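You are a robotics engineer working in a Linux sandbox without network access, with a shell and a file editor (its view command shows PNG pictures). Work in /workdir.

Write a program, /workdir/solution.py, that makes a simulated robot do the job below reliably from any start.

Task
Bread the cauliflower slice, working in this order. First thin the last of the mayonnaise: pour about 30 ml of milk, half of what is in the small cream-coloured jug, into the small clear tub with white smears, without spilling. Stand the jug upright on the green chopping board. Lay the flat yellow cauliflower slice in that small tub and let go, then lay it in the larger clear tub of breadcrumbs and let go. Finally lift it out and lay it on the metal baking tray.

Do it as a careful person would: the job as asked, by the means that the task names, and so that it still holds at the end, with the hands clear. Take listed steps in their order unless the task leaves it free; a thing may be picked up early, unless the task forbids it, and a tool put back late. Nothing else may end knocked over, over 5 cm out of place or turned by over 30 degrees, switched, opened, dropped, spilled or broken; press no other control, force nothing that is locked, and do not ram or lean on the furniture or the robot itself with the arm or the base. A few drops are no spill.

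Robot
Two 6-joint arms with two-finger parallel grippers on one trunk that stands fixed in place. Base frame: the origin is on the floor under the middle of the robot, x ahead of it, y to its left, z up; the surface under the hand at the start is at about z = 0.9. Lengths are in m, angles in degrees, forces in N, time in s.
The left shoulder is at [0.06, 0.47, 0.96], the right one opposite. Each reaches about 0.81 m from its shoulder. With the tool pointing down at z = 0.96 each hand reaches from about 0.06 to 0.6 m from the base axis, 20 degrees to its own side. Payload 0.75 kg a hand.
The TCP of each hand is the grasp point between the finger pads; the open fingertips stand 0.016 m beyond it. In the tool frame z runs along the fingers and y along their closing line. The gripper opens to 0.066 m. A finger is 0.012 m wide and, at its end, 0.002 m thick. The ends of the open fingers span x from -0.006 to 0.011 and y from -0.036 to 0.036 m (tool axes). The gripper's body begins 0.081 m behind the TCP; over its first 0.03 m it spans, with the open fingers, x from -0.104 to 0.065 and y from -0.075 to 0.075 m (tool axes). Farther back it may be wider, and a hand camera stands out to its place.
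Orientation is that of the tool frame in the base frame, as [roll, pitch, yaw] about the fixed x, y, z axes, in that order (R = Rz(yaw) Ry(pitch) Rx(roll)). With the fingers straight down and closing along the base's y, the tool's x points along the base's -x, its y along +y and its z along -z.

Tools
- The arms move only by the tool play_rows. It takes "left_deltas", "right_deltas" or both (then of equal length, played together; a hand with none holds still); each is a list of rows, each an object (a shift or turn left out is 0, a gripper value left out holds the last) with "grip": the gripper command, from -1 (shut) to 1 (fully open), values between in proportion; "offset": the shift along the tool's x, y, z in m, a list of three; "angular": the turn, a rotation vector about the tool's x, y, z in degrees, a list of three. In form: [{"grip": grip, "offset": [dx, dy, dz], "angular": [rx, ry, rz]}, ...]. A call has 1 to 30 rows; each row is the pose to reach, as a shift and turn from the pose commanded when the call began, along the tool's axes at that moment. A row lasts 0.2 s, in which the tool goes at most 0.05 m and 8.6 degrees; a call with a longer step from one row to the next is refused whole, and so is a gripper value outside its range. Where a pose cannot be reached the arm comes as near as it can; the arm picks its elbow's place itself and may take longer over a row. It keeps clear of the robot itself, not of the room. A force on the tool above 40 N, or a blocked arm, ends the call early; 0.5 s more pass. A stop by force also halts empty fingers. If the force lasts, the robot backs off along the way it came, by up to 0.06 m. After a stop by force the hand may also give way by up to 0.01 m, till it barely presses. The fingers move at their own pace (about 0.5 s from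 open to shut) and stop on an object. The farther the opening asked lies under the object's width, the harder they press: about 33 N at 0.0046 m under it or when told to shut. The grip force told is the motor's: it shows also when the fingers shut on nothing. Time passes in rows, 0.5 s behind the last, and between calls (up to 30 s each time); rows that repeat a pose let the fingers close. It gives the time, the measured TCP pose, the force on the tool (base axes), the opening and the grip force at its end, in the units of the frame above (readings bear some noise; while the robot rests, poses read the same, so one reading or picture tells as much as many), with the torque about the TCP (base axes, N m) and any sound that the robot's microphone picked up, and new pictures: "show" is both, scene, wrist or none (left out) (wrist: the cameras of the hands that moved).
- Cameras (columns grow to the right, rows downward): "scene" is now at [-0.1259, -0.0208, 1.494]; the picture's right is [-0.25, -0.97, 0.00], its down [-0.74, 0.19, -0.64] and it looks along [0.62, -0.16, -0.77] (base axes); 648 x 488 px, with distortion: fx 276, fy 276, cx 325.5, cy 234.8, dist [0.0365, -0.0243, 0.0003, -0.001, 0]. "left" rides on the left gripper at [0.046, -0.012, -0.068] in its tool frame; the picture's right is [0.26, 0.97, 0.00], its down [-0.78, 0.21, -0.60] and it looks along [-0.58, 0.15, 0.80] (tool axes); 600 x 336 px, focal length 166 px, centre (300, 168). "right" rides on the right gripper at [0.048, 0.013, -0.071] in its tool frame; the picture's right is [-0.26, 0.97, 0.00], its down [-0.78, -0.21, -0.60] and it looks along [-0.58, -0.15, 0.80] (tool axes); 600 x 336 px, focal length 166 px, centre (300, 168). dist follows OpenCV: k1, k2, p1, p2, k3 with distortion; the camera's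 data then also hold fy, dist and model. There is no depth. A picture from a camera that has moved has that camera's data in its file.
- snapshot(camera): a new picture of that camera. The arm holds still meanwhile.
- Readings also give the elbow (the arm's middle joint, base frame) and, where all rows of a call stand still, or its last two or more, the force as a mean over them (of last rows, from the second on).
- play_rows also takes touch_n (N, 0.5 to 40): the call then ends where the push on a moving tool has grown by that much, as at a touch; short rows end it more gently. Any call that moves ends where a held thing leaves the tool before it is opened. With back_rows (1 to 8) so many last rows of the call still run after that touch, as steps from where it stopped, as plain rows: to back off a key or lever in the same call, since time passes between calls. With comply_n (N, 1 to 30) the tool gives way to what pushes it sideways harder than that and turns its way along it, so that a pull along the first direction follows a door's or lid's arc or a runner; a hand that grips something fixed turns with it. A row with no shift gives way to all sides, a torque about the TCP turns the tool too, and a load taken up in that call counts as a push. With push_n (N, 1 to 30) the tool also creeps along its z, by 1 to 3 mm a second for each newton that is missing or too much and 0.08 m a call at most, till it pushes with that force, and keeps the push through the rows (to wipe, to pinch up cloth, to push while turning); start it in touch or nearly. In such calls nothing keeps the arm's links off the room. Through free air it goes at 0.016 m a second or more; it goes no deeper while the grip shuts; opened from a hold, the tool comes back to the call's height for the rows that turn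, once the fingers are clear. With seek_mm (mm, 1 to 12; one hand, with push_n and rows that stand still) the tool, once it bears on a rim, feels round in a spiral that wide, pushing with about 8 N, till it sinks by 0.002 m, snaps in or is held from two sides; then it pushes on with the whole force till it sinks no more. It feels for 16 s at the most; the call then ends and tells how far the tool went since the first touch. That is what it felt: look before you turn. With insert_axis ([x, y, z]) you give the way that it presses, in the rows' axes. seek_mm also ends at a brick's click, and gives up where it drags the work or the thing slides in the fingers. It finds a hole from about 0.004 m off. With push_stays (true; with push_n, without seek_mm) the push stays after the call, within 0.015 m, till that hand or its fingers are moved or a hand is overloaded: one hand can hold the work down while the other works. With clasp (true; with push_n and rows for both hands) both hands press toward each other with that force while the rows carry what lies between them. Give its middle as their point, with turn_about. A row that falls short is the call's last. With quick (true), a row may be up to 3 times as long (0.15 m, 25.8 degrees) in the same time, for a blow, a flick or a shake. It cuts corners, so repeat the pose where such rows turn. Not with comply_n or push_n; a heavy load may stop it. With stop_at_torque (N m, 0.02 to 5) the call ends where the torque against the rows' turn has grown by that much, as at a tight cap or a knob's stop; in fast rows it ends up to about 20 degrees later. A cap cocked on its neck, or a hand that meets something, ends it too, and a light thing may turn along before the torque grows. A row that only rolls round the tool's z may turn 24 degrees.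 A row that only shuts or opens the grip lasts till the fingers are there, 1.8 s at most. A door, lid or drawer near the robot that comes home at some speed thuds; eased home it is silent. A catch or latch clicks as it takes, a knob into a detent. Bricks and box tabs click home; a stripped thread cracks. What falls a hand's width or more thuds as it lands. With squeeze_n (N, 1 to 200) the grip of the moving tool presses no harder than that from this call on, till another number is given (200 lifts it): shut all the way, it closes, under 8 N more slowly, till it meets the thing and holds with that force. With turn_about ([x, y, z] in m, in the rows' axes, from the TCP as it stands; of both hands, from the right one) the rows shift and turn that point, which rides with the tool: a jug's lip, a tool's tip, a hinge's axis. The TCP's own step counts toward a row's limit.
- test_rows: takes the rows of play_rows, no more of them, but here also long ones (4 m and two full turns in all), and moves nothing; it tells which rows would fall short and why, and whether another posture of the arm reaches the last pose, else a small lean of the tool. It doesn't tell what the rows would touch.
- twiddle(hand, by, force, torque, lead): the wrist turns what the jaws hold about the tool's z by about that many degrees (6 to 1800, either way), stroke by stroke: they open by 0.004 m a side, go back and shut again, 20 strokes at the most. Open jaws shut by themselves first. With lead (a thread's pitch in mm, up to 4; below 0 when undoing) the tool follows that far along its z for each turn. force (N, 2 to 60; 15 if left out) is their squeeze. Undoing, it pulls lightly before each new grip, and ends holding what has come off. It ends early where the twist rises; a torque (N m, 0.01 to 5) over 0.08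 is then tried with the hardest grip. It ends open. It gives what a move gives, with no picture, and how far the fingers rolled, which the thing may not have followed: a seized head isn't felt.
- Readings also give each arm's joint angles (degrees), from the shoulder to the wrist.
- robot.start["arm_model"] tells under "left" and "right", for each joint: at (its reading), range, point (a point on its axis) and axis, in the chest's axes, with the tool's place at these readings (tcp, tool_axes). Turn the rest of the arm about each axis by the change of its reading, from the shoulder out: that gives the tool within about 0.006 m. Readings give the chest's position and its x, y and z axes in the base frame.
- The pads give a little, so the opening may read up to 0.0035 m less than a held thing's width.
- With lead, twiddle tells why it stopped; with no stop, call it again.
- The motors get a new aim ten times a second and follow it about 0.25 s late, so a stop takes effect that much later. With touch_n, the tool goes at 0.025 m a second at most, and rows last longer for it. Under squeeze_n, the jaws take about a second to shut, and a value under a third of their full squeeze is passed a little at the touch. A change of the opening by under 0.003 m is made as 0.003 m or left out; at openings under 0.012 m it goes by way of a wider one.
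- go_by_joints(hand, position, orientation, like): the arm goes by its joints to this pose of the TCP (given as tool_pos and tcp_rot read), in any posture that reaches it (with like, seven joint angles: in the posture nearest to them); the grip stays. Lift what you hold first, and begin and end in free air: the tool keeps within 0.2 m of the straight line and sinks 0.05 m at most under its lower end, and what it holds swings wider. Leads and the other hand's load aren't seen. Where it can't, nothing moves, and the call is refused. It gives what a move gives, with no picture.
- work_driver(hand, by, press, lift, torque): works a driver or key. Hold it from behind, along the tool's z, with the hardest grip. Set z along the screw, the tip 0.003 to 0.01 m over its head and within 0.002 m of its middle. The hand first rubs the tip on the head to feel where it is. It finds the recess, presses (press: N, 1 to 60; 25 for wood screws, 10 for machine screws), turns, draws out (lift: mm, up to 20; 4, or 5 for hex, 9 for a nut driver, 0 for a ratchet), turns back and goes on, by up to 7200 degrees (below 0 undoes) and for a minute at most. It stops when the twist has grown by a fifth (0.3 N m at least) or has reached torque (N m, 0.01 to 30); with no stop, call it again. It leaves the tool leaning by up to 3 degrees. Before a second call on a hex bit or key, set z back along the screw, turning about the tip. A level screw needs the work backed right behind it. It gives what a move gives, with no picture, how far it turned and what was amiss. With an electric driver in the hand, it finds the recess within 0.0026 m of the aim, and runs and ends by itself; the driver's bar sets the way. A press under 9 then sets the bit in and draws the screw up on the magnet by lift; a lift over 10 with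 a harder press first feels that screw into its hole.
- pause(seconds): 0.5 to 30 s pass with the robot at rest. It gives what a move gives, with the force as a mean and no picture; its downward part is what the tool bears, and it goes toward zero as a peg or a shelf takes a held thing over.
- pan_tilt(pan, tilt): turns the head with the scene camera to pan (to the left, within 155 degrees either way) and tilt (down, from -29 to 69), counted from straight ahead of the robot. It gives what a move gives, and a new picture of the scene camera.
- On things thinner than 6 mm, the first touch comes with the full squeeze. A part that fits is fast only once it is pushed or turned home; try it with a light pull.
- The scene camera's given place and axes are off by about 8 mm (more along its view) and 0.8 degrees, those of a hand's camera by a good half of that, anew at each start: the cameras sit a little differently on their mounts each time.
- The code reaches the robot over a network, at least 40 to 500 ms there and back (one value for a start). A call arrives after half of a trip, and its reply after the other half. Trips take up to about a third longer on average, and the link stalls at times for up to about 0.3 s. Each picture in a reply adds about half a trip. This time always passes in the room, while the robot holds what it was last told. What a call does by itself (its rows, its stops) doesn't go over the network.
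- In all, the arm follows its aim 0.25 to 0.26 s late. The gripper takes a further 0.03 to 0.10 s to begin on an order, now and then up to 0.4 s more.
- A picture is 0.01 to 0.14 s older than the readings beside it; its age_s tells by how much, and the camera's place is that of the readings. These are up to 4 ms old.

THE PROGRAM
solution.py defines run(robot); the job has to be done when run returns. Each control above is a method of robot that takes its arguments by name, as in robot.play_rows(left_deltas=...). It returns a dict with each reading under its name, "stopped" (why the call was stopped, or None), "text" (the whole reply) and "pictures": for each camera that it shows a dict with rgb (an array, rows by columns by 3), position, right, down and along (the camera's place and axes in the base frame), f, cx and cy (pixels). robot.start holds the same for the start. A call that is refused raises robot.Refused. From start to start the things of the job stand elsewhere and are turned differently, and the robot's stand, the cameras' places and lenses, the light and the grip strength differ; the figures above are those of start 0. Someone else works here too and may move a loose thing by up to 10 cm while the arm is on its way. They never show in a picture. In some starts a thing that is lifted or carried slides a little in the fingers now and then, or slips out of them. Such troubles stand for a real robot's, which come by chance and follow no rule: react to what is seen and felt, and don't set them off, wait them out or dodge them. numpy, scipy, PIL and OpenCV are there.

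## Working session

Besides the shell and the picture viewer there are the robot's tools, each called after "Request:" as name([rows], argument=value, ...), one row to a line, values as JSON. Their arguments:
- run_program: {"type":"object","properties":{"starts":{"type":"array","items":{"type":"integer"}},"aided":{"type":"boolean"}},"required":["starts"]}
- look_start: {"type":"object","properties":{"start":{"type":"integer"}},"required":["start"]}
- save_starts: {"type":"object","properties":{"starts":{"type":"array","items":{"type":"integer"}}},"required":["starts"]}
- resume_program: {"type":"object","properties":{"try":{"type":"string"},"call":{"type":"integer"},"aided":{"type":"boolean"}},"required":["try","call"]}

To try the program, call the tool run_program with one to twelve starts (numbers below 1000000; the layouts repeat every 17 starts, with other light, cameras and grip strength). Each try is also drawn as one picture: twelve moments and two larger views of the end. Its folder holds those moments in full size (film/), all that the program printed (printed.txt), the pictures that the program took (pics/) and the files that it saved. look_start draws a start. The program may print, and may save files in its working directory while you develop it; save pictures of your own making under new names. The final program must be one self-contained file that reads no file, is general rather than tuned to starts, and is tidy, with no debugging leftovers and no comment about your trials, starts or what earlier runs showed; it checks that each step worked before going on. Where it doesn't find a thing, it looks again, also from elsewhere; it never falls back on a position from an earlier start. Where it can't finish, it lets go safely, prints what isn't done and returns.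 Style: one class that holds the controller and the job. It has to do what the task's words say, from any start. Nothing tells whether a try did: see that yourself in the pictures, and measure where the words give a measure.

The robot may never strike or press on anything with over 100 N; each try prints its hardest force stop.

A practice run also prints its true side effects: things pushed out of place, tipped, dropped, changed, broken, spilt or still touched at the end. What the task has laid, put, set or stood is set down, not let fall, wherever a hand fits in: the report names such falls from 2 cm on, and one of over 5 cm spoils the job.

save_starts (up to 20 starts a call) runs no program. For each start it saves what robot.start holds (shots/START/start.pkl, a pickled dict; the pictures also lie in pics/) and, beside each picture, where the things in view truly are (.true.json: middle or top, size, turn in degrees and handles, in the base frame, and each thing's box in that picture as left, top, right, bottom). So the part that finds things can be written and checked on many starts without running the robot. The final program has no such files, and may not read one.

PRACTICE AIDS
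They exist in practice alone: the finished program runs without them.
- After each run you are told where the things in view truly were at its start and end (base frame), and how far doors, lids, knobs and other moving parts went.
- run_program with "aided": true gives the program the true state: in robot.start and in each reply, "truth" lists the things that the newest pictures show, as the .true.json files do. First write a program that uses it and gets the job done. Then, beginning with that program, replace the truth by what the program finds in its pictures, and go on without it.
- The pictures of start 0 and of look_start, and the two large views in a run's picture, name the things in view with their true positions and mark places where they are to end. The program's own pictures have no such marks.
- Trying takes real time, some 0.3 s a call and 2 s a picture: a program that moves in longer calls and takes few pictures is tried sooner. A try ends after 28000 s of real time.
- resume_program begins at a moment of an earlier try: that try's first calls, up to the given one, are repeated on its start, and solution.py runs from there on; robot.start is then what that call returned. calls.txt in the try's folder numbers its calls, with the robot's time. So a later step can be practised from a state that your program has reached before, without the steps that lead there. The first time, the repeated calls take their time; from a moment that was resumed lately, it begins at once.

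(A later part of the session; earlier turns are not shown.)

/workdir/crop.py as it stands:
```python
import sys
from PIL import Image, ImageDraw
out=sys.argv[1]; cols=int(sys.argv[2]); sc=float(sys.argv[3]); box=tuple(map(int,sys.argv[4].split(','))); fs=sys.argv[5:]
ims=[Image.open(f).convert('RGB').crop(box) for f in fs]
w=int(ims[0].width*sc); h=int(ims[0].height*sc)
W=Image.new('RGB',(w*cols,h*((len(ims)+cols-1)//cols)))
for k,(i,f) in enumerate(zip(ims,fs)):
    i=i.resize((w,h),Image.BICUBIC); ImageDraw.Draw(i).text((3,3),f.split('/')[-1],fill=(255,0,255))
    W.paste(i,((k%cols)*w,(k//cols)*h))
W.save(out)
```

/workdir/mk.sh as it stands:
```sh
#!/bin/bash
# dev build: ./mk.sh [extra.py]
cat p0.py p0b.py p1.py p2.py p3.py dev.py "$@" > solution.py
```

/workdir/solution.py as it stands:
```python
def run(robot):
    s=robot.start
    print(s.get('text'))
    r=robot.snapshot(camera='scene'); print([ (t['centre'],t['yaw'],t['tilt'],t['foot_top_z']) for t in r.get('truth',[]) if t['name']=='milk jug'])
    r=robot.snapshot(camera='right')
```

```bash
cd /workdir && cp final_a.py solution.py && for s in $(seq 89 100); do echo -n "$s: "; awk '{printf "%s", ($4=="play_rows"?"p":($4=="snapshot"?"s":($4=="go_by_joints"?"G":($4=="pause"?"|":"?"))))}' runs/043_start$s/calls.txt | sed -E 's/(ps){6,}/~/'; echo; done; grep -l "jug is not in" runs/*/log.txt runs/*/printed.txt 2>/dev/null; grep -h "STOP" runs/0{24,29,39,42}*/log.txt | cut -c1-220
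```

```text
89: GG?GsGsGspsGssppspsppsppppppsGsspGssGssGssppsGssGsspGssGssppsGssGsspGssGssppsGssGsspGssGsspG
90: GG?GsGsGspsGssppspspspppsppsppppppppppppssppppppppppp~|p|psssspssppppppppGsspGGsGpsppsppppspssppppppsspspspsppppspssppppppsspspspsppppppspsppsppppspsspppppppsspG
91: GG?GsGsGspsGssppspspspppppppsppsppppppppppppssppppppppppp~|p|psssspssppppppppGsspGGsGpspsppppspssppppppsspspspsppppspssppppppsspspspsppppspssppppppppppsspG
92: GG?GsGsGspsGssppspspsppppsppsppppppppppppssppppppppppp~|p|pssssppssppppppppGsspGGsGpspsppppspssppppppsspspspsppppspssppppppsspspspsppppspssppppppsspG
93: GG?GsGsGspsGssppspspsppppsppsppppppppppppssppp~|p|psssspssppppppppGsspGGsGpspsppppspssppppppsspspspsppppppppspsppsppppspssppppppppppppppppsspspspppppppppppspppppspspppppsppppspssppppppppppppppppsspG
94: GG?GsGsGspsGssppspspsppppsppsppssppppppppppp~|p|psssspssppppppppGsspGGsGpspsppppspssppppppsspspsppsppppspssppppppsspspspsppppspssppppppsspG
95: GG?GsGsGspsGssppspspspppsppsppppppppppppssppppppppppp~|p|psssspssppppppppGsspGGsGpsppsppppspssppppppsspspspsppppspssppppppsspspspsppppspssppppppsspG
96: GG?GsGsGspsGssppspsppsppppsppsppssppppppppppp~|p|psssspssppppppppppppppppppGsspGGsGpsppsppppspssppppppsspspspsppppspssppppppsspspspspppppppspsppsppppspsspppppppppppppppsspG
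97: GG?GsGsGspsGssppspspspppsppsppppppppppppssp~|p|psssspssppppppppGsspGGsGpsppsppspsppppspssppppppsspspspsppppspssppppppsspspspsppppspsspppppppsspG
98: GG?GsGsGspsGssppspspspppsppsppppppppppppssp~|p|psssspssppppppppppppppppppGsspGGsGpspsppppspssppppppppsspspsppsppppspssppppppsspspspsppppspssppppppsspG
99: GG?GsGsGspsGssppspspspppsppsppppppppppppssppppppppppp~|p|psssspssppppppppGsspGGsGpsppppppsppppspsspppppppsspspsppppsppppspssppppppsspspspsppppspssppppppsspG
100: GG?GsGsGspsGssppspspspppppsGssppspsppppspppsppsppppppppppppssp~|p|psssspssppppppppGsspGGsGpspsppppspssppppppsspspsppsppppspssppppppsspspspsppppspssppppppsspG
runs/039_start60/log.txt
runs/027_start52/printed.txt
runs/039_start60/printed.txt
129.5 STOP stopped in row 9 (right hand): the held thing left the tool; the commanded pose is now the measured one [-0.3, 1.3, 0.1] 0.0 [ 22.  16.  93.  70.  51. -95.]
227.2 STOP stopped in row 10 (right hand): the held thing left the tool; the commanded pose is now the measured one [-1.2, -0.4, 1.2] 0.0 [ 27.  19.  87.  69.  52. -88.]
272.0 STOP stopped in row 6 (right hand): the held thing left the tool; the commanded pose is now the measured one [1.3, -0.8, 2.7] 0.0338 [-15. -26. 128.   9.  62. -27.]
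55.5 STOP stopped in row 9 (right hand): the held thing left the tool; the commanded pose is now the measured one [-0.5, -0.3, 1.6] 0.0 [ 45.   8. 102. -78.  25.  84.]
271.6 STOP stopped in row 7 (right hand): the held thing left the tool; the commanded pose is now the measured one [2.6, 1.0, 1.6] 0.0347 [ 28.  14.  92.  -3.  75. -11.]
188.8 STOP stopped in row 6 (right hand): the held thing left the tool; the commanded pose is now the measured one [2.7, 4.0, 2.1] 0.0378 [ 58.  26.  64.  -2.  88. -67.]
276.5 STOP stopped in row 6 (right hand): the force on the tool passed its limit at 40 N (the readings are from after the stop); the commanded pose is now the measured one [-3.5, -0.7, 3.1] 0.0659 [  6. -23. 140. -16.  4
285.9 STOP stopped in row 7 (right hand): the held thing left the tool; the commanded pose is now the measured one [-2.4, -0.3, -3.2] 0.0253 [  5. -24. 138. -15.  49.  44.]
314.5 STOP stopped in row 3 (right hand): the force on the tool passed its limit at 40 N (the readings are from after the stop); the commanded pose is now the measured one [-9.1, -7.8, -3.8] 0.0661 [  35.   41.   42. -16
316.7 STOP stopped in row 4 (right hand): the force on the tool passed its limit at 40 N (the readings are from after the stop); the commanded pose is now the measured one [-23.6, -17.0, -12.1] 0.0661 [  35.   41.   43. 
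319.6 STOP stopped in row 7 (right hand): the force on the tool passed its limit at 40 N (the readings are from after the stop); the commanded pose is now the measured one [-4.8, -2.6, -1.5] 0.0661 [  35.   40.   44. -16
321.9 STOP stopped in row 4 (right hand): the force on the tool passed its limit at 40 N (the readings are from after the stop); the commanded pose is now the measured one [-25.8, -18.3, -12.5] 0.0661 [  35.   39.   45. 
362.4 STOP stopped in row 4 (right hand): the force on the tool passed its limit at 40 N (the readings are from after the stop); the commanded pose is now the measured one [-28.2, -21.1, -14.6] 0.0661 [  35.   39.   40. 
364.6 STOP stopped in row 4 (right hand): the force on the tool passed its limit at 40 N (the readings are from after the stop); the commanded pose is now the measured one [-5.8, -5.1, -1.0] 0.0661 [  35.   38.   42. -16
366.7 STOP stopped in row 3 (right hand): the force on the tool passed its limit at 40 N (the readings are from after the stop); the commanded pose is now the measured one [-7.4, -5.7, -3.7] 0.0661 [  35.   37.   43. -16
395.9 STOP stopped in row 3 (right hand): the force on the tool passed its limit at 40 N (the readings are from after the stop); the commanded pose is now the measured one [-12.5, -28.7, -15.5] 0.0661 [  65.   34.   45. 
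435.9 STOP stopped in row 3 (right hand): the force on the tool passed its limit at 40 N (the readings are from after the stop); the commanded pose is now the measured one [-35.3, -7.2, -16.2] 0.0661 [  10.   36.   40. -
438.4 STOP stopped in row 5 (right hand): the force on the tool passed its limit at 40 N (the readings are from after the stop); the commanded pose is now the measured one [-33.2, -5.6, -16.8] 0.0661 [  10.   34.   43. -
441.0 STOP stopped in row 5 (right hand): the force on the tool passed its limit at 40 N (the readings are from after the stop); the commanded pose is now the measured one [-31.3, -6.7, -17.0] 0.0661 [  10.   32.   44. -
287.8 STOP stopped in row 6 (right hand): the held thing left the tool; the commanded pose is now the measured one [-0.8, -1.6, -0.9] 0.0425 [  4. -31. 131.  15.  62. -28.]
316.4 STOP stopped in row 6 (right hand): the held thing left the tool; the commanded pose is now the measured one [2.3, 0.7, 0.8] 0.0324 [ -2. -13. 128. -15.  49.  46.]
```

```bash
cd /workdir && grep -vE "  it|calib|settled|see small" runs/039_start60/log.txt | sed -n '/STEP 1/,/flipped/p' | cut -c1-170; grep -B3 -A4 "held thing left" runs/024*/log.txt | grep -vE "  it|calib|settled" | cut -c1-170
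```

```text
21.7 ==== STEP 1
   calls 9
28.7 see jug [  0.506  -0.14  182.863] 0.91
32.0 see jug [ 0.505 -0.139 -0.732] 0.84
43.6 jug [ 0.5089 -0.1406  1.168   0.0014] 0.8
45.6 jug [ 0.5092 -0.1401  0.592   0.0012] 0.82
47.5 jug [ 0.5091 -0.1401  0.6345  0.0004] 0.75
50.4 at [-0.4  0.  -0.1] [  45.   15.  108. -105.   25.  114.]
52.1 grip 0.0587 33.1
      TRUE milk jug [0.509, -0.134, 0.951] 5.0 2 [0.9, 1.003]
55.5 STOP stopped in row 9 (right hand): the held thing left the tool; the commanded pose is now the measured one [-0.5, -0.3, 1.6] 0.0 [ 45.   8. 102. -78.  25.  84.]
55.5 MISHAP the jug is not in the fingers
      TRUE milk jug [0.509, -0.136, 0.95] 5.0 0 [0.9, 1.0]
57.2 see jug [  0.498  -0.137 181.367] 0.84
61.7 see jug [ 0.497 -0.136  5.199] 0.84
73.9 jug [ 0.5018 -0.1373  6.9689  0.0022] 0.74
75.9 jug [ 0.501  -0.1366  7.0358  0.0023] 0.81
77.7 jug [ 0.5016 -0.1368  7.0977  0.0015] 0.76
80.5 at [ 1.3 -0.7  0.1] [ 48.  15. 108. -98.  30. 111.]
82.2 grip 0.0594 33.2
      TRUE milk jug [0.51, -0.136, 1.016] 5.0 0 [0.965, 1.066]
84.9 held [ 0.9  0.2 -0.8] [ 0.7 -0.5  0.6] 0.79
      TRUE milk jug [0.502, -0.124, 1.01] 55.0 1 [0.959, 1.061]
90.2 flipped [ 48.  10. 101. -76.  31.  86.] [  26.   12.   98. -109.  -36.   89.] [  26.   12.   99. -108.  -36.   89.]
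runs/024_start43/log.txt-123.6 at [2.2 0.1 0.3] [  22.   21.   99.   79.   49. -109.] ([0.49, -0.16, 0.95], -103.0, 0)
runs/024_start43/log.txt-126.4 grip 0.0592 23.1
runs/024_start43/log.txt-      TRUE milk jug [0.491, -0.152, 0.95] -105.0 0 [0.9, 1.0]
runs/024_start43/log.txt:129.5 STOP stopped in row 9 (right hand): the held thing left the tool; the commanded pose is now the measured one [-0.3, 1.3, 0.1] 0.0 [ 22.  16
runs/024_start43/log.txt-130.6 LIFT 0 False 0.0 ([0.491, -0.152, 0.95], -105.0, 0)
runs/024_start43/log.txt-138.8 jug [   0.4992   -0.1303 -102.9936    0.0006] 0.72
--
runs/024_start52/log.txt-222.3 at [ 0.6 -0.3 -1.1] [  26.   24.   94.   78.   50. -102.] 
runs/024_start52/log.txt-224.0 grip 0.0582 33.7
runs/024_start52/log.txt-      TRUE milk jug [0.484, -0.11, 0.95] -99.0 0 [0.9, 1.0]
runs/024_start52/log.txt:227.2 STOP stopped in row 10 (right hand): the held thing left the tool; the commanded pose is now the measured one [-1.2, -0.4, 1.2] 0.0 [ 27.  
runs/024_start52/log.txt-228.1 LIFT 6 False 0.0 ([0.484, -0.11, 0.95], -99.0, 0)
runs/024_start52/log.txt-235.2 jug [  0.4922  -0.0907 -99.5471   0.0008] 0.74
```

```bash
cd /workdir && fs=""; for s in $(seq 90 100); do f=$(ls runs/043_start$s/pics/*_scene.png | tail -1); cp $f v/e$s.png; fs="$fs v/e$s.png"; done; python crop.py v/a.png 3 1.25 90,110,540,330 $fs; cat x15.py
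```

```text
import glob
def run(robot):
    # measuring experiment: empty the held jug onto the counter; the spill report tells the volume
    best=None
    for path in glob.glob('/workdir/runs/029_start*/state2.pkl'):
        st=pickle.load(open(path,'rb'))
        d=np.linalg.norm(np.subtract(st['now']['left_tool_pos'],robot.start['left_tool_pos']))+np.linalg.norm(np.subtract(st['now']['chest position'],robot.start['chest position']))
        if best is None or d<best[0]: best=(d,path)
    print(best)
    c=restore(robot,best[1])
    c.aim=c.joints(); c.swing(c.joints())
    tub=c.places['small tub']+[0.0,0.17,0]
    p,R=c.pouring(tub,0)
    c.move((p+0.01*UP,R),step=0.012,angle=3)
    c.tilt_jug(tub,60,angle=3)
    for t in range(66,125,6):
        try:
            c.tilt_jug(tub,t,angle=1.0)
        except RuntimeError as e:
            print(t,e); break
    robot.pause(seconds=6)
    print(c.jug_tilt(),c.joints())
```

View /workdir/v/a.png

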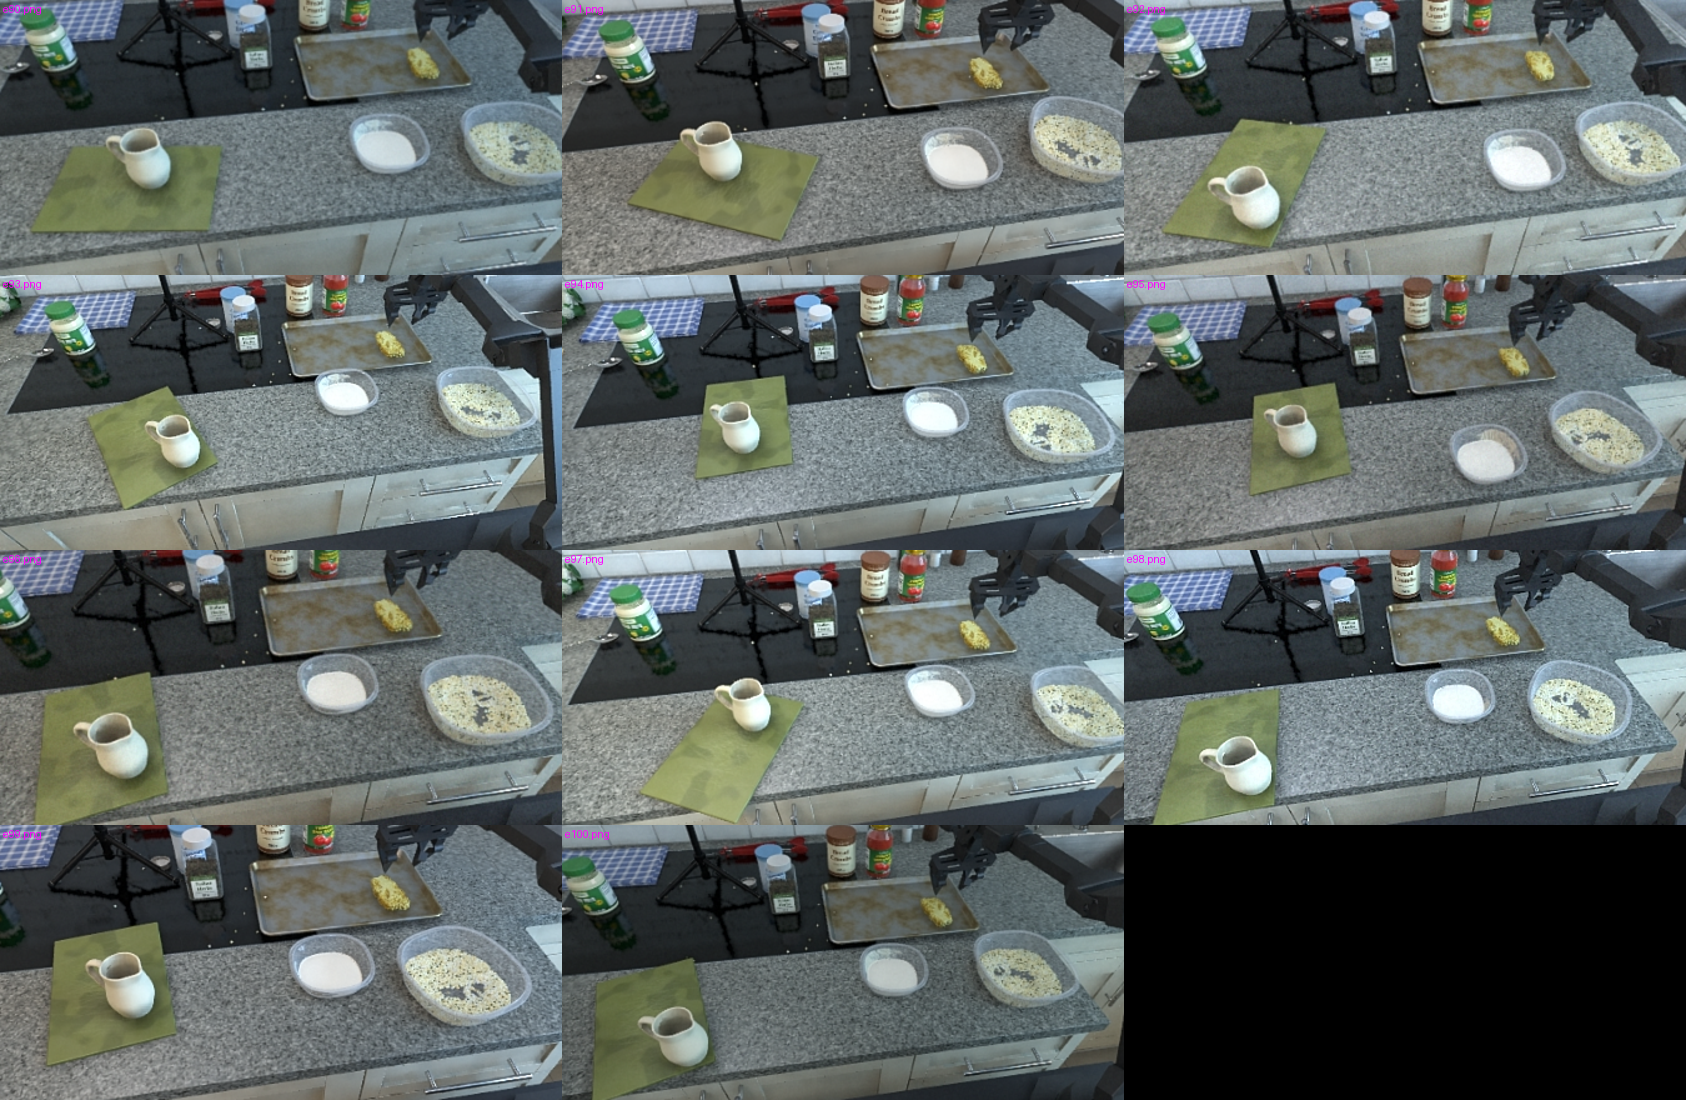

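```bash
cd /workdir && md5sum solution.py final_a.py
```

```text
f72bdf15fad43b578371620e472e9627  solution.py
f72bdf15fad43b578371620e472e9627  final_a.py
```

Request:
run_program(starts=[101,102,103,104,105,106,107,108,109,110,111,112])

```text
start 101: the program ran to its end; ended at 269 s after 183 calls; force stops 0; side effects: none; picture: runs/047_start101/film.png
truly, at the start (base frame, m): milk jug middle [0.518, -0.09, 0.95], turned 0.0 degrees; mayonnaise tub middle [0.376, -0.236, 0.92], turned -10.0 degrees; chopping board top [0.403, 0.25, 0.907], turned 99.0 degrees; narrow cauliflower slice middle [0.388, -0.055, 0.908], turned -74.0 degrees; mayo tub top [0.376, -0.236, 0.904], turned -10.0 degrees; crumb tub top [0.354, -0.568, 0.904], turned -91.0 degrees; tray top [0.67, -0.3, 0.904], turned -90.0 degrees; chopping board middle [0.403, 0.25, 0.903], turned 99.0 degrees; crumb tub middle [0.354, -0.568, 0.926], turned -91.0 degrees; top right drawer unit drawer middle [0.459, -0.45, 0.781], slid to 0.0 (shut 0.0, open 0.475)
truly, at the end (base frame, m): milk jug middle [0.381, 0.189, 0.957], turned 56.0 degrees; mayonnaise tub middle [0.375, -0.238, 0.92], turned -9.0 degrees; chopping board top [0.403, 0.25, 0.907], turned 99.0 degrees; narrow cauliflower slice middle [0.641, -0.401, 0.912], turned 179.0 degrees; mayo tub top [0.375, -0.238, 0.904], turned -9.0 degrees; crumb tub top [0.356, -0.568, 0.904], turned -91.0 degrees; tray top [0.67, -0.3, 0.904], turned -90.0 degrees; crumb tub middle [0.356, -0.568, 0.926], turned -91.0 degrees; top right drawer unit drawer middle [0.459, -0.45, 0.781], slid to 0.0 (shut 0.0, open 0.475)
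truly, parts that move: top right drawer unit drawer slides from 0 (shut) to 475 (open) mm: 0 at the start, 0 to 0 on the way, 0 at the end; second right drawer unit drawer slides from 0 (shut) to 475 (open) mm: 0 at the start, 0 to 0 on the way, 0 at the end; right base cupboard door turns from 0 (shut) to 108 (open) degrees: 0 at the start, 0 to 0 on the way, 0 at the end

start 102: the program ran to its end; ended at 255 s after 170 calls; force stops 0; side effects: none; picture: runs/047_start102/film.png
truly, at the start (base frame, m): milk jug middle [0.518, -0.04, 0.95], turned 0.0 degrees; mayonnaise tub middle [0.42, -0.17, 0.92], turned -90.0 degrees; chopping board top [0.388, 0.211, 0.907], turned 16.0 degrees; narrow cauliflower slice middle [0.3, -0.01, 0.908], turned 67.0 degrees; mayo tub top [0.42, -0.17, 0.904], turned -90.0 degrees; crumb tub top [0.336, -0.48, 0.904], turned -87.0 degrees; tray top [0.67, -0.25, 0.904], turned -90.0 degrees; crumb tub middle [0.336, -0.48, 0.926], turned -87.0 degrees; chopping board middle [0.388, 0.211, 0.903], turned 16.0 degrees; top right drawer unit drawer middle [0.459, -0.4, 0.781], slid to 0.0 (shut 0.0, open 0.475)
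truly, at the end (base frame, m): milk jug middle [0.367, 0.216, 0.957], turned 59.0 degrees; mayonnaise tub middle [0.418, -0.173, 0.92], turned -91.0 degrees; chopping board top [0.388, 0.211, 0.907], turned 16.0 degrees; narrow cauliflower slice middle [0.633, -0.353, 0.912], turned 8.0 degrees; mayo tub top [0.418, -0.173, 0.904], turned -91.0 degrees; crumb tub top [0.337, -0.479, 0.904], turned -87.0 degrees; tray top [0.67, -0.25, 0.904], turned -90.0 degrees; crumb tub middle [0.337, -0.479, 0.926], turned -87.0 degrees; kitchen scale tare button middle [0.534, 0.855, 0.919], slid to -0.0 (shut 0.0, open 0.002)
truly, parts that move: top right drawer unit drawer slides from 0 (shut) to 475 (open) mm: 0 at the start, 0 to 0 on the way, 0 at the end; kitchen scale tare button slides from 0 (shut) to 2 (open) mm: -0 at the start, -0 to -0 on the way, -0 at the end; second right drawer unit drawer slides from 0 (shut) to 475 (open) mm: 0 at the start, 0 to 0 on the way, 0 at the end; right base cupboard door turns from 0 (shut) to 108 (open) degrees: 0 at the start, 0 to 0 on the way, 0 at the end

start 103: the program ran to its end; ended at 283 s after 201 calls; force stops 0; side effects: none; picture: runs/047_start103/film.png
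truly, at the start (base frame, m): milk jug middle [0.518, -0.09, 0.95], turned 0.0 degrees; mayonnaise tub middle [0.388, -0.246, 0.92], turned -84.0 degrees; chopping board top [0.404, 0.243, 0.907], turned -79.0 degrees; narrow cauliflower slice middle [0.386, -0.063, 0.908], turned -120.0 degrees; mayo tub top [0.388, -0.246, 0.904], turned -84.0 degrees; crumb tub top [0.362, -0.522, 0.904], turned -123.0 degrees; tray top [0.67, -0.3, 0.904], turned -90.0 degrees; crumb tub middle [0.362, -0.522, 0.926], turned -123.0 degrees; chopping board middle [0.404, 0.243, 0.903], turned -79.0 degrees; top right drawer unit drawer middle [0.459, -0.45, 0.781], slid to 0.0 (shut 0.0, open 0.475); baking tray middle [0.67, -0.3, 0.909], turned -90.0 degrees
truly, at the end (base frame, m): milk jug middle [0.399, 0.182, 0.957], turned 56.0 degrees; mayonnaise tub middle [0.392, -0.241, 0.92], turned -84.0 degrees; chopping board top [0.404, 0.243, 0.907], turned -79.0 degrees; narrow cauliflower slice middle [0.63, -0.404, 0.912], turned -175.0 degrees; mayo tub top [0.392, -0.241, 0.904], turned -84.0 degrees; crumb tub top [0.362, -0.52, 0.904], turned -123.0 degrees; tray top [0.67, -0.3, 0.904], turned -90.0 degrees; crumb tub middle [0.362, -0.52, 0.926], turned -123.0 degrees; top right drawer unit drawer middle [0.459, -0.45, 0.781], slid to 0.0 (shut 0.0, open 0.475)
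truly, parts that move: top right drawer unit drawer slides from 0 (shut) to 475 (open) mm: 0 at the start, 0 to 0 on the way, 0 at the end; second right drawer unit drawer slides from 0 (shut) to 475 (open) mm: 0 at the start, 0 to 0 on the way, 0 at the end; right base cupboard door turns from 0 (shut) to 108 (open) degrees: 0 at the start, 0 to 0 on the way, 0 at the end

start 104: the program ran to its end; ended at 249 s after 180 calls; force stops 0; side effects: none; picture: runs/047_start104/film.png
truly, at the start (base frame, m): milk jug middle [0.518, -0.14, 0.95], turned 0.0 degrees; mayonnaise tub middle [0.42, -0.27, 0.92], turned -90.0 degrees; chopping board top [0.42, 0.222, 0.907], turned -140.0 degrees; narrow cauliflower slice middle [0.354, -0.041, 0.908], turned -116.0 degrees; mayo tub top [0.42, -0.27, 0.904], turned -90.0 degrees; crumb tub top [0.323, -0.532, 0.904], turned 1.0 degrees; tray top [0.67, -0.35, 0.904], turned -90.0 degrees; crumb tub middle [0.323, -0.532, 0.926], turned 1.0 degrees; chopping board middle [0.42, 0.222, 0.903], turned -140.0 degrees; kitchen scale tare button middle [0.534, 0.755, 0.919], slid to -0.0 (shut 0.0, open 0.002)
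truly, at the end (base frame, m): milk jug middle [0.355, 0.209, 0.957], turned 69.0 degrees; mayonnaise tub middle [0.419, -0.273, 0.92], turned -89.0 degrees; chopping board top [0.42, 0.222, 0.907], turned -140.0 degrees; narrow cauliflower slice middle [0.629, -0.454, 0.912], turned -178.0 degrees; mayo tub top [0.419, -0.273, 0.904], turned -89.0 degrees; crumb tub top [0.323, -0.533, 0.904], turned 2.0 degrees; tray top [0.67, -0.35, 0.904], turned -90.0 degrees; crumb tub middle [0.323, -0.533, 0.926], turned 2.0 degrees; kitchen scale tare button middle [0.534, 0.755, 0.919], slid to -0.0 (shut 0.0, open 0.002); top right drawer unit drawer middle [0.459, -0.5, 0.781], slid to 0.0 (shut 0.0, open 0.475)
truly, parts that move: kitchen scale tare button slides from 0 (shut) to 2 (open) mm: -0 at the start, -0 to -0 on the way, -0 at the end; top right drawer unit drawer slides from 0 (shut) to 475 (open) mm: 0 at the start, 0 to 0 on the way, 0 at the end; second right drawer unit drawer slides from 0 (shut) to 475 (open) mm: 0 at the start, 0 to 0 on the way, 0 at the end; right base cupboard door turns from 0 (shut) to 108 (open) degrees: 0 at the start, 0 to 0 on the way, 0 at the end

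start 105: the program ran to its end; ended at 300 s after 195 calls; force stops 0; side effects: none; picture: runs/047_start105/film.png
truly, at the start (base frame, m): milk jug middle [0.518, -0.04, 0.95], turned 0.0 degrees; mayonnaise tub middle [0.301, -0.177, 0.92], turned 111.0 degrees; chopping board top [0.348, 0.293, 0.907], turned 178.0 degrees; narrow cauliflower slice middle [0.278, 0.003, 0.908], turned -2.0 degrees; mayo tub top [0.301, -0.177, 0.904], turned 111.0 degrees; crumb tub top [0.354, -0.407, 0.904], turned -88.0 degrees; tray top [0.67, -0.25, 0.904], turned -90.0 degrees; crumb tub middle [0.354, -0.407, 0.926], turned -88.0 degrees; chopping board middle [0.348, 0.293, 0.903], turned 178.0 degrees; top right drawer unit drawer middle [0.459, -0.4, 0.781], slid to 0.0 (shut 0.0, open 0.475)
truly, at the end (base frame, m): milk jug middle [0.254, 0.248, 0.957], turned 68.0 degrees; mayonnaise tub middle [0.298, -0.176, 0.92], turned 110.0 degrees; chopping board top [0.348, 0.293, 0.907], turned 178.0 degrees; narrow cauliflower slice middle [0.626, -0.348, 0.912], turned 10.0 degrees; mayo tub top [0.298, -0.176, 0.904], turned 110.0 degrees; crumb tub top [0.354, -0.406, 0.904], turned -87.0 degrees; tray top [0.67, -0.25, 0.904], turned -90.0 degrees; crumb tub middle [0.354, -0.406, 0.926], turned -87.0 degrees; chopping board middle [0.348, 0.293, 0.903], turned 178.0 degrees
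truly, parts that move: top right drawer unit drawer slides from 0 (shut) to 475 (open) mm: 0 at the start, 0 to 0 on the way, 0 at the end; kitchen scale tare button slides from 0 (shut) to 2 (open) mm: -0 at the start, -0 to -0 on the way, -0 at the end; second right drawer unit drawer slides from 0 (shut) to 475 (open) mm: 0 at the start, 0 to 0 on the way, 0 at the end; right base cupboard door turns from 0 (shut) to 108 (open) degrees: 0 at the start, 0 to 0 on the way, 0 at the end

start 106: the program ran to its end; ended at 263 s after 175 calls; force stops 0; side effects: none; picture: runs/047_start106/film.png
truly, at the start (base frame, m): milk jug middle [0.518, -0.04, 0.95], turned 0.0 degrees; mayonnaise tub middle [0.42, -0.17, 0.92], turned -90.0 degrees; chopping board top [0.401, 0.266, 0.907], turned 33.0 degrees; narrow cauliflower slice middle [0.356, 0.004, 0.908], turned 146.0 degrees; mayo tub top [0.42, -0.17, 0.904], turned -90.0 degrees; crumb tub top [0.343, -0.407, 0.904], turned 80.0 degrees; tray top [0.67, -0.25, 0.904], turned -90.0 degrees; crumb tub middle [0.343, -0.407, 0.926], turned 80.0 degrees; chopping board middle [0.401, 0.266, 0.903], turned 33.0 degrees; top right drawer unit drawer middle [0.459, -0.4, 0.781], slid to 0.0 (shut 0.0, open 0.475); baking tray middle [0.67, -0.25, 0.909], turned -90.0 degrees
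truly, at the end (base frame, m): milk jug middle [0.355, 0.221, 0.957], turned 67.0 degrees; mayonnaise tub middle [0.419, -0.172, 0.92], turned -90.0 degrees; chopping board top [0.401, 0.266, 0.907], turned 33.0 degrees; narrow cauliflower slice middle [0.632, -0.349, 0.912], turned -171.0 degrees; mayo tub top [0.419, -0.172, 0.904], turned -90.0 degrees; crumb tub top [0.339, -0.403, 0.904], turned 80.0 degrees; tray top [0.67, -0.25, 0.904], turned -90.0 degrees; crumb tub middle [0.339, -0.403, 0.926], turned 80.0 degrees; chopping board middle [0.401, 0.266, 0.903], turned 33.0 degrees
truly, parts that move: top right drawer unit drawer slides from 0 (shut) to 475 (open) mm: 0 at the start, 0 to 0 on the way, 0 at the end; second right drawer unit drawer slides from 0 (shut) to 475 (open) mm: 0 at the start, 0 to 0 on the way, 0 at the end; right base cupboard door turns from 0 (shut) to 108 (open) degrees: 0 at the start, 0 to 0 on the way, 0 at the end

start 107: the program ran to its end; ended at 240 s after 172 calls; force stops 0; side effects: none; picture: runs/047_start107/film.png
truly, at the start (base frame, m): milk jug middle [0.568, -0.14, 0.95], turned 0.0 degrees; mayonnaise tub middle [0.419, -0.281, 0.92], turned 177.0 degrees; chopping board top [0.403, 0.205, 0.907], turned 82.0 degrees; narrow cauliflower slice middle [0.338, -0.113, 0.908], turned -108.0 degrees; mayo tub top [0.419, -0.281, 0.904], turned 177.0 degrees; crumb tub top [0.383, -0.527, 0.904], turned -1.0 degrees; tray top [0.72, -0.35, 0.904], turned -90.0 degrees; crumb tub middle [0.383, -0.527, 0.926], turned -1.0 degrees; chopping board middle [0.403, 0.205, 0.903], turned 82.0 degrees
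truly, at the end (base frame, m): milk jug middle [0.432, 0.144, 0.957], turned 66.0 degrees; mayonnaise tub middle [0.419, -0.281, 0.92], turned 177.0 degrees; chopping board top [0.403, 0.205, 0.907], turned 82.0 degrees; narrow cauliflower slice middle [0.691, -0.452, 0.912], turned 178.0 degrees; mayo tub top [0.419, -0.281, 0.904], turned 177.0 degrees; crumb tub top [0.385, -0.526, 0.904], turned -1.0 degrees; tray top [0.72, -0.35, 0.904], turned -90.0 degrees; crumb tub middle [0.385, -0.526, 0.926], turned -1.0 degrees; kitchen scale tare button middle [0.584, 0.755, 0.919], slid to -0.0 (shut 0.0, open 0.002)
truly, parts that move: kitchen scale tare button slides from 0 (shut) to 2 (open) mm: -0 at the start, -0 to -0 on the way, -0 at the end; top right drawer unit drawer slides from 0 (shut) to 475 (open) mm: 0 at the start, 0 to 0 on the way, 0 at the end; second right drawer unit drawer slides from 0 (shut) to 475 (open) mm: 0 at the start, 0 to 0 on the way, 0 at the end; right base cupboard door turns from 0 (shut) to 108 (open) degrees: 0 at the start, 0 to 0 on the way, 0 at the end; third right drawer unit drawer slides from 0 (shut) to 475 (open) mm: 0 at the start, 0 to 0 on the way, 0 at the end

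start 108: the program ran to its end; ended at 273 s after 188 calls; force stops 0; side effects: none; picture: runs/047_start108/film.png
truly, at the start (base frame, m): milk jug middle [0.518, -0.19, 0.95], turned 0.0 degrees; mayonnaise tub middle [0.353, -0.295, 0.92], turned 176.0 degrees; chopping board top [0.397, 0.147, 0.907], turned 65.0 degrees; narrow cauliflower slice middle [0.271, -0.118, 0.908], turned -70.0 degrees; mayo tub top [0.353, -0.295, 0.904], turned 176.0 degrees; crumb tub top [0.36, -0.551, 0.904], turned -121.0 degrees; tray top [0.67, -0.4, 0.904], turned -90.0 degrees; crumb tub middle [0.36, -0.551, 0.926], turned -121.0 degrees; kitchen scale tare button middle [0.534, 0.705, 0.919], slid to -0.0 (shut 0.0, open 0.002); chopping board middle [0.397, 0.147, 0.903], turned 65.0 degrees
truly, at the end (base frame, m): milk jug middle [0.422, 0.166, 0.957], turned 62.0 degrees; mayonnaise tub middle [0.354, -0.296, 0.92], turned 176.0 degrees; chopping board top [0.397, 0.147, 0.907], turned 65.0 degrees; narrow cauliflower slice middle [0.631, -0.461, 0.912], turned 179.0 degrees; mayo tub top [0.354, -0.296, 0.904], turned 176.0 degrees; crumb tub top [0.362, -0.555, 0.904], turned -121.0 degrees; tray top [0.67, -0.4, 0.904], turned -90.0 degrees; crumb tub middle [0.362, -0.555, 0.926], turned -121.0 degrees; kitchen scale tare button middle [0.534, 0.705, 0.919], slid to -0.0 (shut 0.0, open 0.002); top right drawer unit drawer middle [0.458, -0.55, 0.781], slid to 0.0 (shut 0.0, open 0.475); top left drawer unit drawer middle [0.458, 0.7, 0.78], slid to 0.0 (shut 0.0, open 0.475)
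truly, parts that move: kitchen scale tare button slides from 0 (shut) to 2 (open) mm: -0 at the start, -0 to -0 on the way, -0 at the end; top left drawer unit drawer slides from 0 (shut) to 475 (open) mm: 0 at the start, 0 to 0 on the way, 0 at the end; top right drawer unit drawer slides from 0 (shut) to 475 (open) mm: 0 at the start, 0 to 0 on the way, 0 at the end; second right drawer unit drawer slides from 0 (shut) to 475 (open) mm: 0 at the start, 0 to 0 on the way, 0 at the end; right base cupboard door turns from 0 (shut) to 108 (open) degrees: 0 at the start, 0 to 0 on the way, 0 at the end

start 109: the program ran to its end; ended at 350 s after 183 calls; force stops 0; side effects: none; picture: runs/047_start109/film.png
truly, at the start (base frame, m): milk jug middle [0.568, -0.14, 0.95], turned 0.0 degrees; mayonnaise tub middle [0.376, -0.294, 0.92], turned 179.0 degrees; chopping board top [0.441, 0.23, 0.907], turned 162.0 degrees; narrow cauliflower slice middle [0.36, -0.097, 0.908], turned 66.0 degrees; mayo tub top [0.376, -0.294, 0.904], turned 179.0 degrees; crumb tub top [0.381, -0.521, 0.904], turned 9.0 degrees; tray top [0.72, -0.35, 0.904], turned -90.0 degrees; crumb tub middle [0.381, -0.521, 0.926], turned 9.0 degrees; chopping board middle [0.441, 0.23, 0.903], turned 162.0 degrees; top right drawer unit drawer middle [0.509, -0.5, 0.781], slid to 0.0 (shut 0.0, open 0.475)
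truly, at the end (base frame, m): milk jug middle [0.334, 0.211, 0.957], turned 70.0 degrees; mayonnaise tub middle [0.376, -0.293, 0.92], turned 179.0 degrees; narrow cauliflower slice middle [0.684, -0.451, 0.912], turned -4.0 degrees; mayo tub top [0.376, -0.293, 0.904], turned 179.0 degrees; crumb tub top [0.38, -0.522, 0.904], turned 9.0 degrees; tray top [0.72, -0.35, 0.904], turned -90.0 degrees; crumb tub middle [0.38, -0.522, 0.926], turned 9.0 degrees; kitchen scale tare button middle [0.584, 0.755, 0.919], slid to -0.0 (shut 0.0, open 0.002)
truly, parts that move: top right drawer unit drawer slides from 0 (shut) to 475 (open) mm: 0 at the start, 0 to 0 on the way, 0 at the end; kitchen scale tare button slides from 0 (shut) to 2 (open) mm: -0 at the start, -0 to -0 on the way, -0 at the end; second right drawer unit drawer slides from 0 (shut) to 475 (open) mm: 0 at the start, 0 to 0 on the way, 0 at the end; right base cupboard door turns from 0 (shut) to 108 (open) degrees: 0 at the start, 0 to 0 on the way, 0 at the end; third right drawer unit drawer slides from 0 (shut) to 475 (open) mm: 0 at the start, 0 to 0 on the way, 0 at the end

start 110: the program ran to its end; ended at 363 s after 211 calls; force stops 0; side effects: none; picture: runs/047_start110/film.png
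truly, at the start (base frame, m): milk jug middle [0.568, -0.09, 0.95], turned 0.0 degrees; mayonnaise tub middle [0.496, -0.221, 0.92], turned -180.0 degrees; chopping board top [0.438, 0.248, 0.907], turned -155.0 degrees; narrow cauliflower slice middle [0.33, -0.052, 0.908], turned -93.0 degrees; mayo tub top [0.496, -0.221, 0.904], turned -180.0 degrees; crumb tub top [0.402, -0.524, 0.904], turned -94.0 degrees; tray top [0.72, -0.3, 0.904], turned -90.0 degrees; crumb tub middle [0.402, -0.524, 0.926], turned -94.0 degrees; chopping board middle [0.438, 0.248, 0.903], turned -155.0 degrees; top right drawer unit drawer middle [0.509, -0.45, 0.781], slid to 0.0 (shut 0.0, open 0.475)
truly, at the end (base frame, m): milk jug middle [0.395, 0.196, 0.957], turned 60.0 degrees; mayonnaise tub middle [0.496, -0.222, 0.92], turned -180.0 degrees; chopping board top [0.438, 0.248, 0.907], turned -155.0 degrees; narrow cauliflower slice middle [0.403, -0.512, 0.913], turned -53.0 degrees; mayo tub top [0.496, -0.222, 0.904], turned -180.0 degrees; crumb tub top [0.404, -0.524, 0.904], turned -94.0 degrees; tray top [0.72, -0.3, 0.904], turned -90.0 degrees; crumb tub middle [0.404, -0.524, 0.926], turned -94.0 degrees
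truly, parts that move: top right drawer unit drawer slides from 0 (shut) to 475 (open) mm: 0 at the start, 0 to 0 on the way, 0 at the end; second right drawer unit drawer slides from 0 (shut) to 475 (open) mm: 0 at the start, 0 to 0 on the way, 0 at the end; right base cupboard door turns from 0 (shut) to 108 (open) degrees: 0 at the start, 0 to 0 on the way, 0 at the end; third right drawer unit drawer slides from 0 (shut) to 475 (open) mm: 0 at the start, 0 to 0 on the way, 0 at the end
Not done, as a place that the arm needs is out of its reach: lay the slice on the tray

start 111: the program ran to its end; ended at 356 s after 232 calls; force stops 0; side effects: none; picture: runs/047_start111/film.png
truly, at the start (base frame, m): milk jug middle [0.518, -0.14, 0.95], turned 0.0 degrees; mayonnaise tub middle [0.424, -0.279, 0.92], turned 173.0 degrees; chopping board top [0.488, 0.159, 0.907], turned 2.0 degrees; narrow cauliflower slice middle [0.283, -0.084, 0.908], turned -25.0 degrees; mayo tub top [0.424, -0.279, 0.904], turned 173.0 degrees; crumb tub top [0.332, -0.525, 0.904], turned 173.0 degrees; tray top [0.67, -0.35, 0.904], turned -90.0 degrees; crumb tub middle [0.332, -0.525, 0.926], turned 173.0 degrees; top right drawer unit drawer middle [0.459, -0.5, 0.781], slid to 0.0 (shut 0.0, open 0.475); baking tray middle [0.67, -0.35, 0.909], turned -90.0 degrees; chopping board middle [0.488, 0.159, 0.903], turned 2.0 degrees
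truly, at the end (base frame, m): milk jug middle [0.462, 0.153, 0.957], turned 59.0 degrees; mayonnaise tub middle [0.423, -0.278, 0.92], turned 173.0 degrees; chopping board top [0.488, 0.159, 0.907], turned 2.0 degrees; narrow cauliflower slice middle [0.624, -0.453, 0.912], turned -2.0 degrees; mayo tub top [0.423, -0.278, 0.904], turned 173.0 degrees; crumb tub top [0.333, -0.526, 0.904], turned 173.0 degrees; tray top [0.67, -0.35, 0.904], turned -90.0 degrees; crumb tub middle [0.333, -0.526, 0.926], turned 173.0 degrees; top right drawer unit drawer middle [0.459, -0.5, 0.781], slid to 0.0 (shut 0.0, open 0.475)
truly, parts that move: top right drawer unit drawer slides from 0 (shut) to 475 (open) mm: 0 at the start, 0 to 0 on the way, 0 at the end; second right drawer unit drawer slides from 0 (shut) to 475 (open) mm: 0 at the start, 0 to 0 on the way, 0 at the end; right base cupboard door turns from 0 (shut) to 108 (open) degrees: 0 at the start, 0 to 0 on the way, 0 at the end

start 112: the program ran to its end; ended at 301 s after 188 calls; force stops 0; side effects: none; picture: runs/047_start112/film.png
truly, at the start (base frame, m): milk jug middle [0.518, -0.09, 0.95], turned 0.0 degrees; mayonnaise tub middle [0.313, -0.229, 0.92], turned 95.0 degrees; chopping board top [0.466, 0.17, 0.907], turned 6.0 degrees; narrow cauliflower slice middle [0.344, -0.036, 0.908], turned 127.0 degrees; mayo tub top [0.313, -0.229, 0.904], turned 95.0 degrees; crumb tub top [0.329, -0.487, 0.904], turned 114.0 degrees; tray top [0.67, -0.3, 0.904], turned -90.0 degrees; crumb tub middle [0.329, -0.487, 0.926], turned 114.0 degrees; chopping board middle [0.466, 0.17, 0.903], turned 6.0 degrees
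truly, at the end (base frame, m): milk jug middle [0.4, 0.194, 0.957], turned 57.0 degrees; mayonnaise tub middle [0.314, -0.225, 0.92], turned 96.0 degrees; chopping board top [0.466, 0.17, 0.907], turned 6.0 degrees; narrow cauliflower slice middle [0.629, -0.402, 0.912], turned 2.0 degrees; mayo tub top [0.314, -0.225, 0.904], turned 96.0 degrees; crumb tub top [0.331, -0.483, 0.904], turned 114.0 degrees; tray top [0.67, -0.3, 0.904], turned -90.0 degrees; crumb tub middle [0.331, -0.483, 0.926], turned 114.0 degrees; top right drawer unit drawer middle [0.459, -0.45, 0.781], slid to 0.0 (shut 0.0, open 0.475)
truly, parts that move: top right drawer unit drawer slides from 0 (shut) to 475 (open) mm: 0 at the start, 0 to 0 on the way, 0 at the end; second right drawer unit drawer slides from 0 (shut) to 475 (open) mm: 0 at the start, 0 to 0 on the way, 0 at the end; right base cupboard door turns from 0 (shut) to 108 (open) degrees: 0 at the start, 0 to 0 on the way, 0 at the end
```

```bash
cd /workdir && for s in 110 111; do echo -n "$s: "; awk '{printf "%s", ($4=="play_rows"?"p":($4=="snapshot"?"s":($4=="go_by_joints"?"G":($4=="pause"?"|":"?"))))}' runs/047_start$s/calls.txt | sed -E 's/(ps){6,}/~/'; echo; done; python crop.py v/a.png 4 1.3 300,100,600,320 $(ls runs/047_start110/pics/*_scene.png | tail -8); ./mk.sh
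```

```text
110: GG?GsGsGspsGssppspspppspppsppspppssppppppppppp~|p|psssspssppppppppGsspGGsGpspsppppspssppppppppppppppsspspspsppppspssppppppppsspspspsppppspsspspsspspsspspsspspsspppppppppppG
111: GG?GsGsGspsGssppspspppppppspppsppspppppppppppssppppppppp~|p|psssspsspppppppppGsspGGsGpspsppppsppppspsppsppppspssppppppsspspspsppppspsspppppppppsspspspppppppppppspppppppspspsppppspssppppppsspG
```

View /workdir/v/a.png

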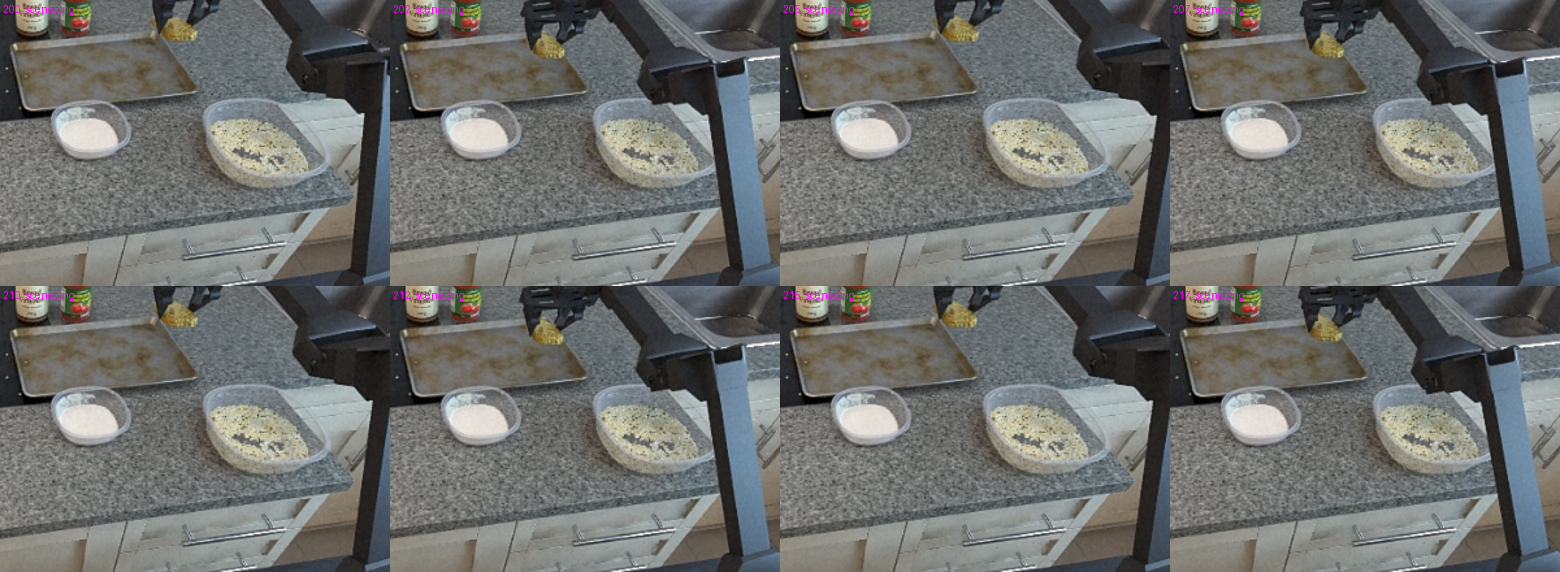

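Request:
run_program(starts=[110,93], aided=true)

```text
start 110: the program ran to its end; ended at 316 s after 187 calls; force stops 0; side effects: none; picture: runs/048_start110/film.png
truly, at the start (base frame, m): milk jug middle [0.568, -0.09, 0.95], turned 0.0 degrees; mayonnaise tub middle [0.496, -0.221, 0.92], turned -180.0 degrees; chopping board top [0.438, 0.248, 0.907], turned -155.0 degrees; narrow cauliflower slice middle [0.33, -0.052, 0.908], turned -93.0 degrees; mayo tub top [0.496, -0.221, 0.904], turned -180.0 degrees; crumb tub top [0.402, -0.524, 0.904], turned -94.0 degrees; tray top [0.72, -0.3, 0.904], turned -90.0 degrees; crumb tub middle [0.402, -0.524, 0.926], turned -94.0 degrees; chopping board middle [0.438, 0.248, 0.903], turned -155.0 degrees; top right drawer unit drawer middle [0.509, -0.45, 0.781], slid to 0.0 (shut 0.0, open 0.475)
truly, at the end (base frame, m): milk jug middle [0.393, 0.195, 0.957], turned 56.0 degrees; mayonnaise tub middle [0.497, -0.221, 0.92], turned -180.0 degrees; chopping board top [0.438, 0.248, 0.907], turned -155.0 degrees; narrow cauliflower slice middle [0.685, -0.404, 0.912], turned -175.0 degrees; mayo tub top [0.497, -0.221, 0.904], turned -180.0 degrees; crumb tub top [0.404, -0.524, 0.904], turned -94.0 degrees; tray top [0.72, -0.3, 0.904], turned -90.0 degrees; crumb tub middle [0.404, -0.524, 0.926], turned -94.0 degrees
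truly, parts that move: top right drawer unit drawer slides from 0 (shut) to 475 (open) mm: 0 at the start, 0 to 0 on the way, 0 at the end; second right drawer unit drawer slides from 0 (shut) to 475 (open) mm: 0 at the start, 0 to 0 on the way, 0 at the end; right base cupboard door turns from 0 (shut) to 108 (open) degrees: 0 at the start, 0 to 0 on the way, 0 at the end; third right drawer unit drawer slides from 0 (shut) to 475 (open) mm: 0 at the start, 0 to 0 on the way, 0 at the end
115.7 first drop 74.7 fill 62 last 81.5

start 93: the program ran to its end; ended at 176 s after 89 calls; force stops 0; side effects: milk jug tipped; spilled 52 ml or g; something was spilt; picture: runs/048_start93/film.png
truly, at the start (base frame, m): milk jug middle [0.568, -0.09, 0.95], turned 0.0 degrees; mayonnaise tub middle [0.496, -0.221, 0.92], turned -180.0 degrees; chopping board top [0.438, 0.248, 0.907], turned -155.0 degrees; narrow cauliflower slice middle [0.33, -0.052, 0.908], turned -93.0 degrees; mayo tub top [0.496, -0.221, 0.904], turned -180.0 degrees; crumb tub top [0.402, -0.524, 0.904], turned -94.0 degrees; tray top [0.72, -0.3, 0.904], turned -90.0 degrees; chopping board middle [0.438, 0.248, 0.903], turned -155.0 degrees; crumb tub middle [0.402, -0.524, 0.926], turned -94.0 degrees
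truly, at the end (base frame, m): milk jug middle [0.695, -0.025, 0.931], turned -85.0 degrees; mayonnaise tub middle [0.496, -0.221, 0.92], turned -180.0 degrees; chopping board top [0.438, 0.248, 0.907], turned -155.0 degrees; narrow cauliflower slice middle [0.33, -0.052, 0.908], turned -93.0 degrees; mayo tub top [0.496, -0.221, 0.904], turned -180.0 degrees; crumb tub top [0.402, -0.524, 0.904], turned -94.0 degrees; tray top [0.72, -0.3, 0.904], turned -90.0 degrees; crumb tub middle [0.402, -0.524, 0.926], turned -94.0 degrees; kitchen scale tare button middle [0.584, 0.805, 0.919], slid to -0.0 (shut 0.0, open 0.002)
truly, parts that move: kitchen scale tare button slides from 0 (shut) to 2 (open) mm: -0 at the start, -0 to -0 on the way, -0 at the end; top right drawer unit drawer slides from 0 (shut) to 475 (open) mm: 0 at the start, 0 to 0 on the way, 0 at the end
56.5 STOP stopped in row 8 (right hand): the held thing left the tool; the commanded pose is now the measured one [-1.6, -1.8, 0.6] 0.0 [ 38.  25.  79. -91.  -2.  93.]
56.5 MISHAP the jug is not in the fingers
79.9 MISHAP the jug is nowhere to be seen
107.6 MISHAP the jug is nowhere to be seen
138.1 MISHAP the jug is nowhere to be seen
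168.4 MISHAP the jug is nowhere to be seen
Not done, as the jug is nowhere to be seen: pour the milk into the small tub; stand the jug on the board; lay the slice in the small tub; lay the slice in the breadcrumbs; lay the slice on the tray
```

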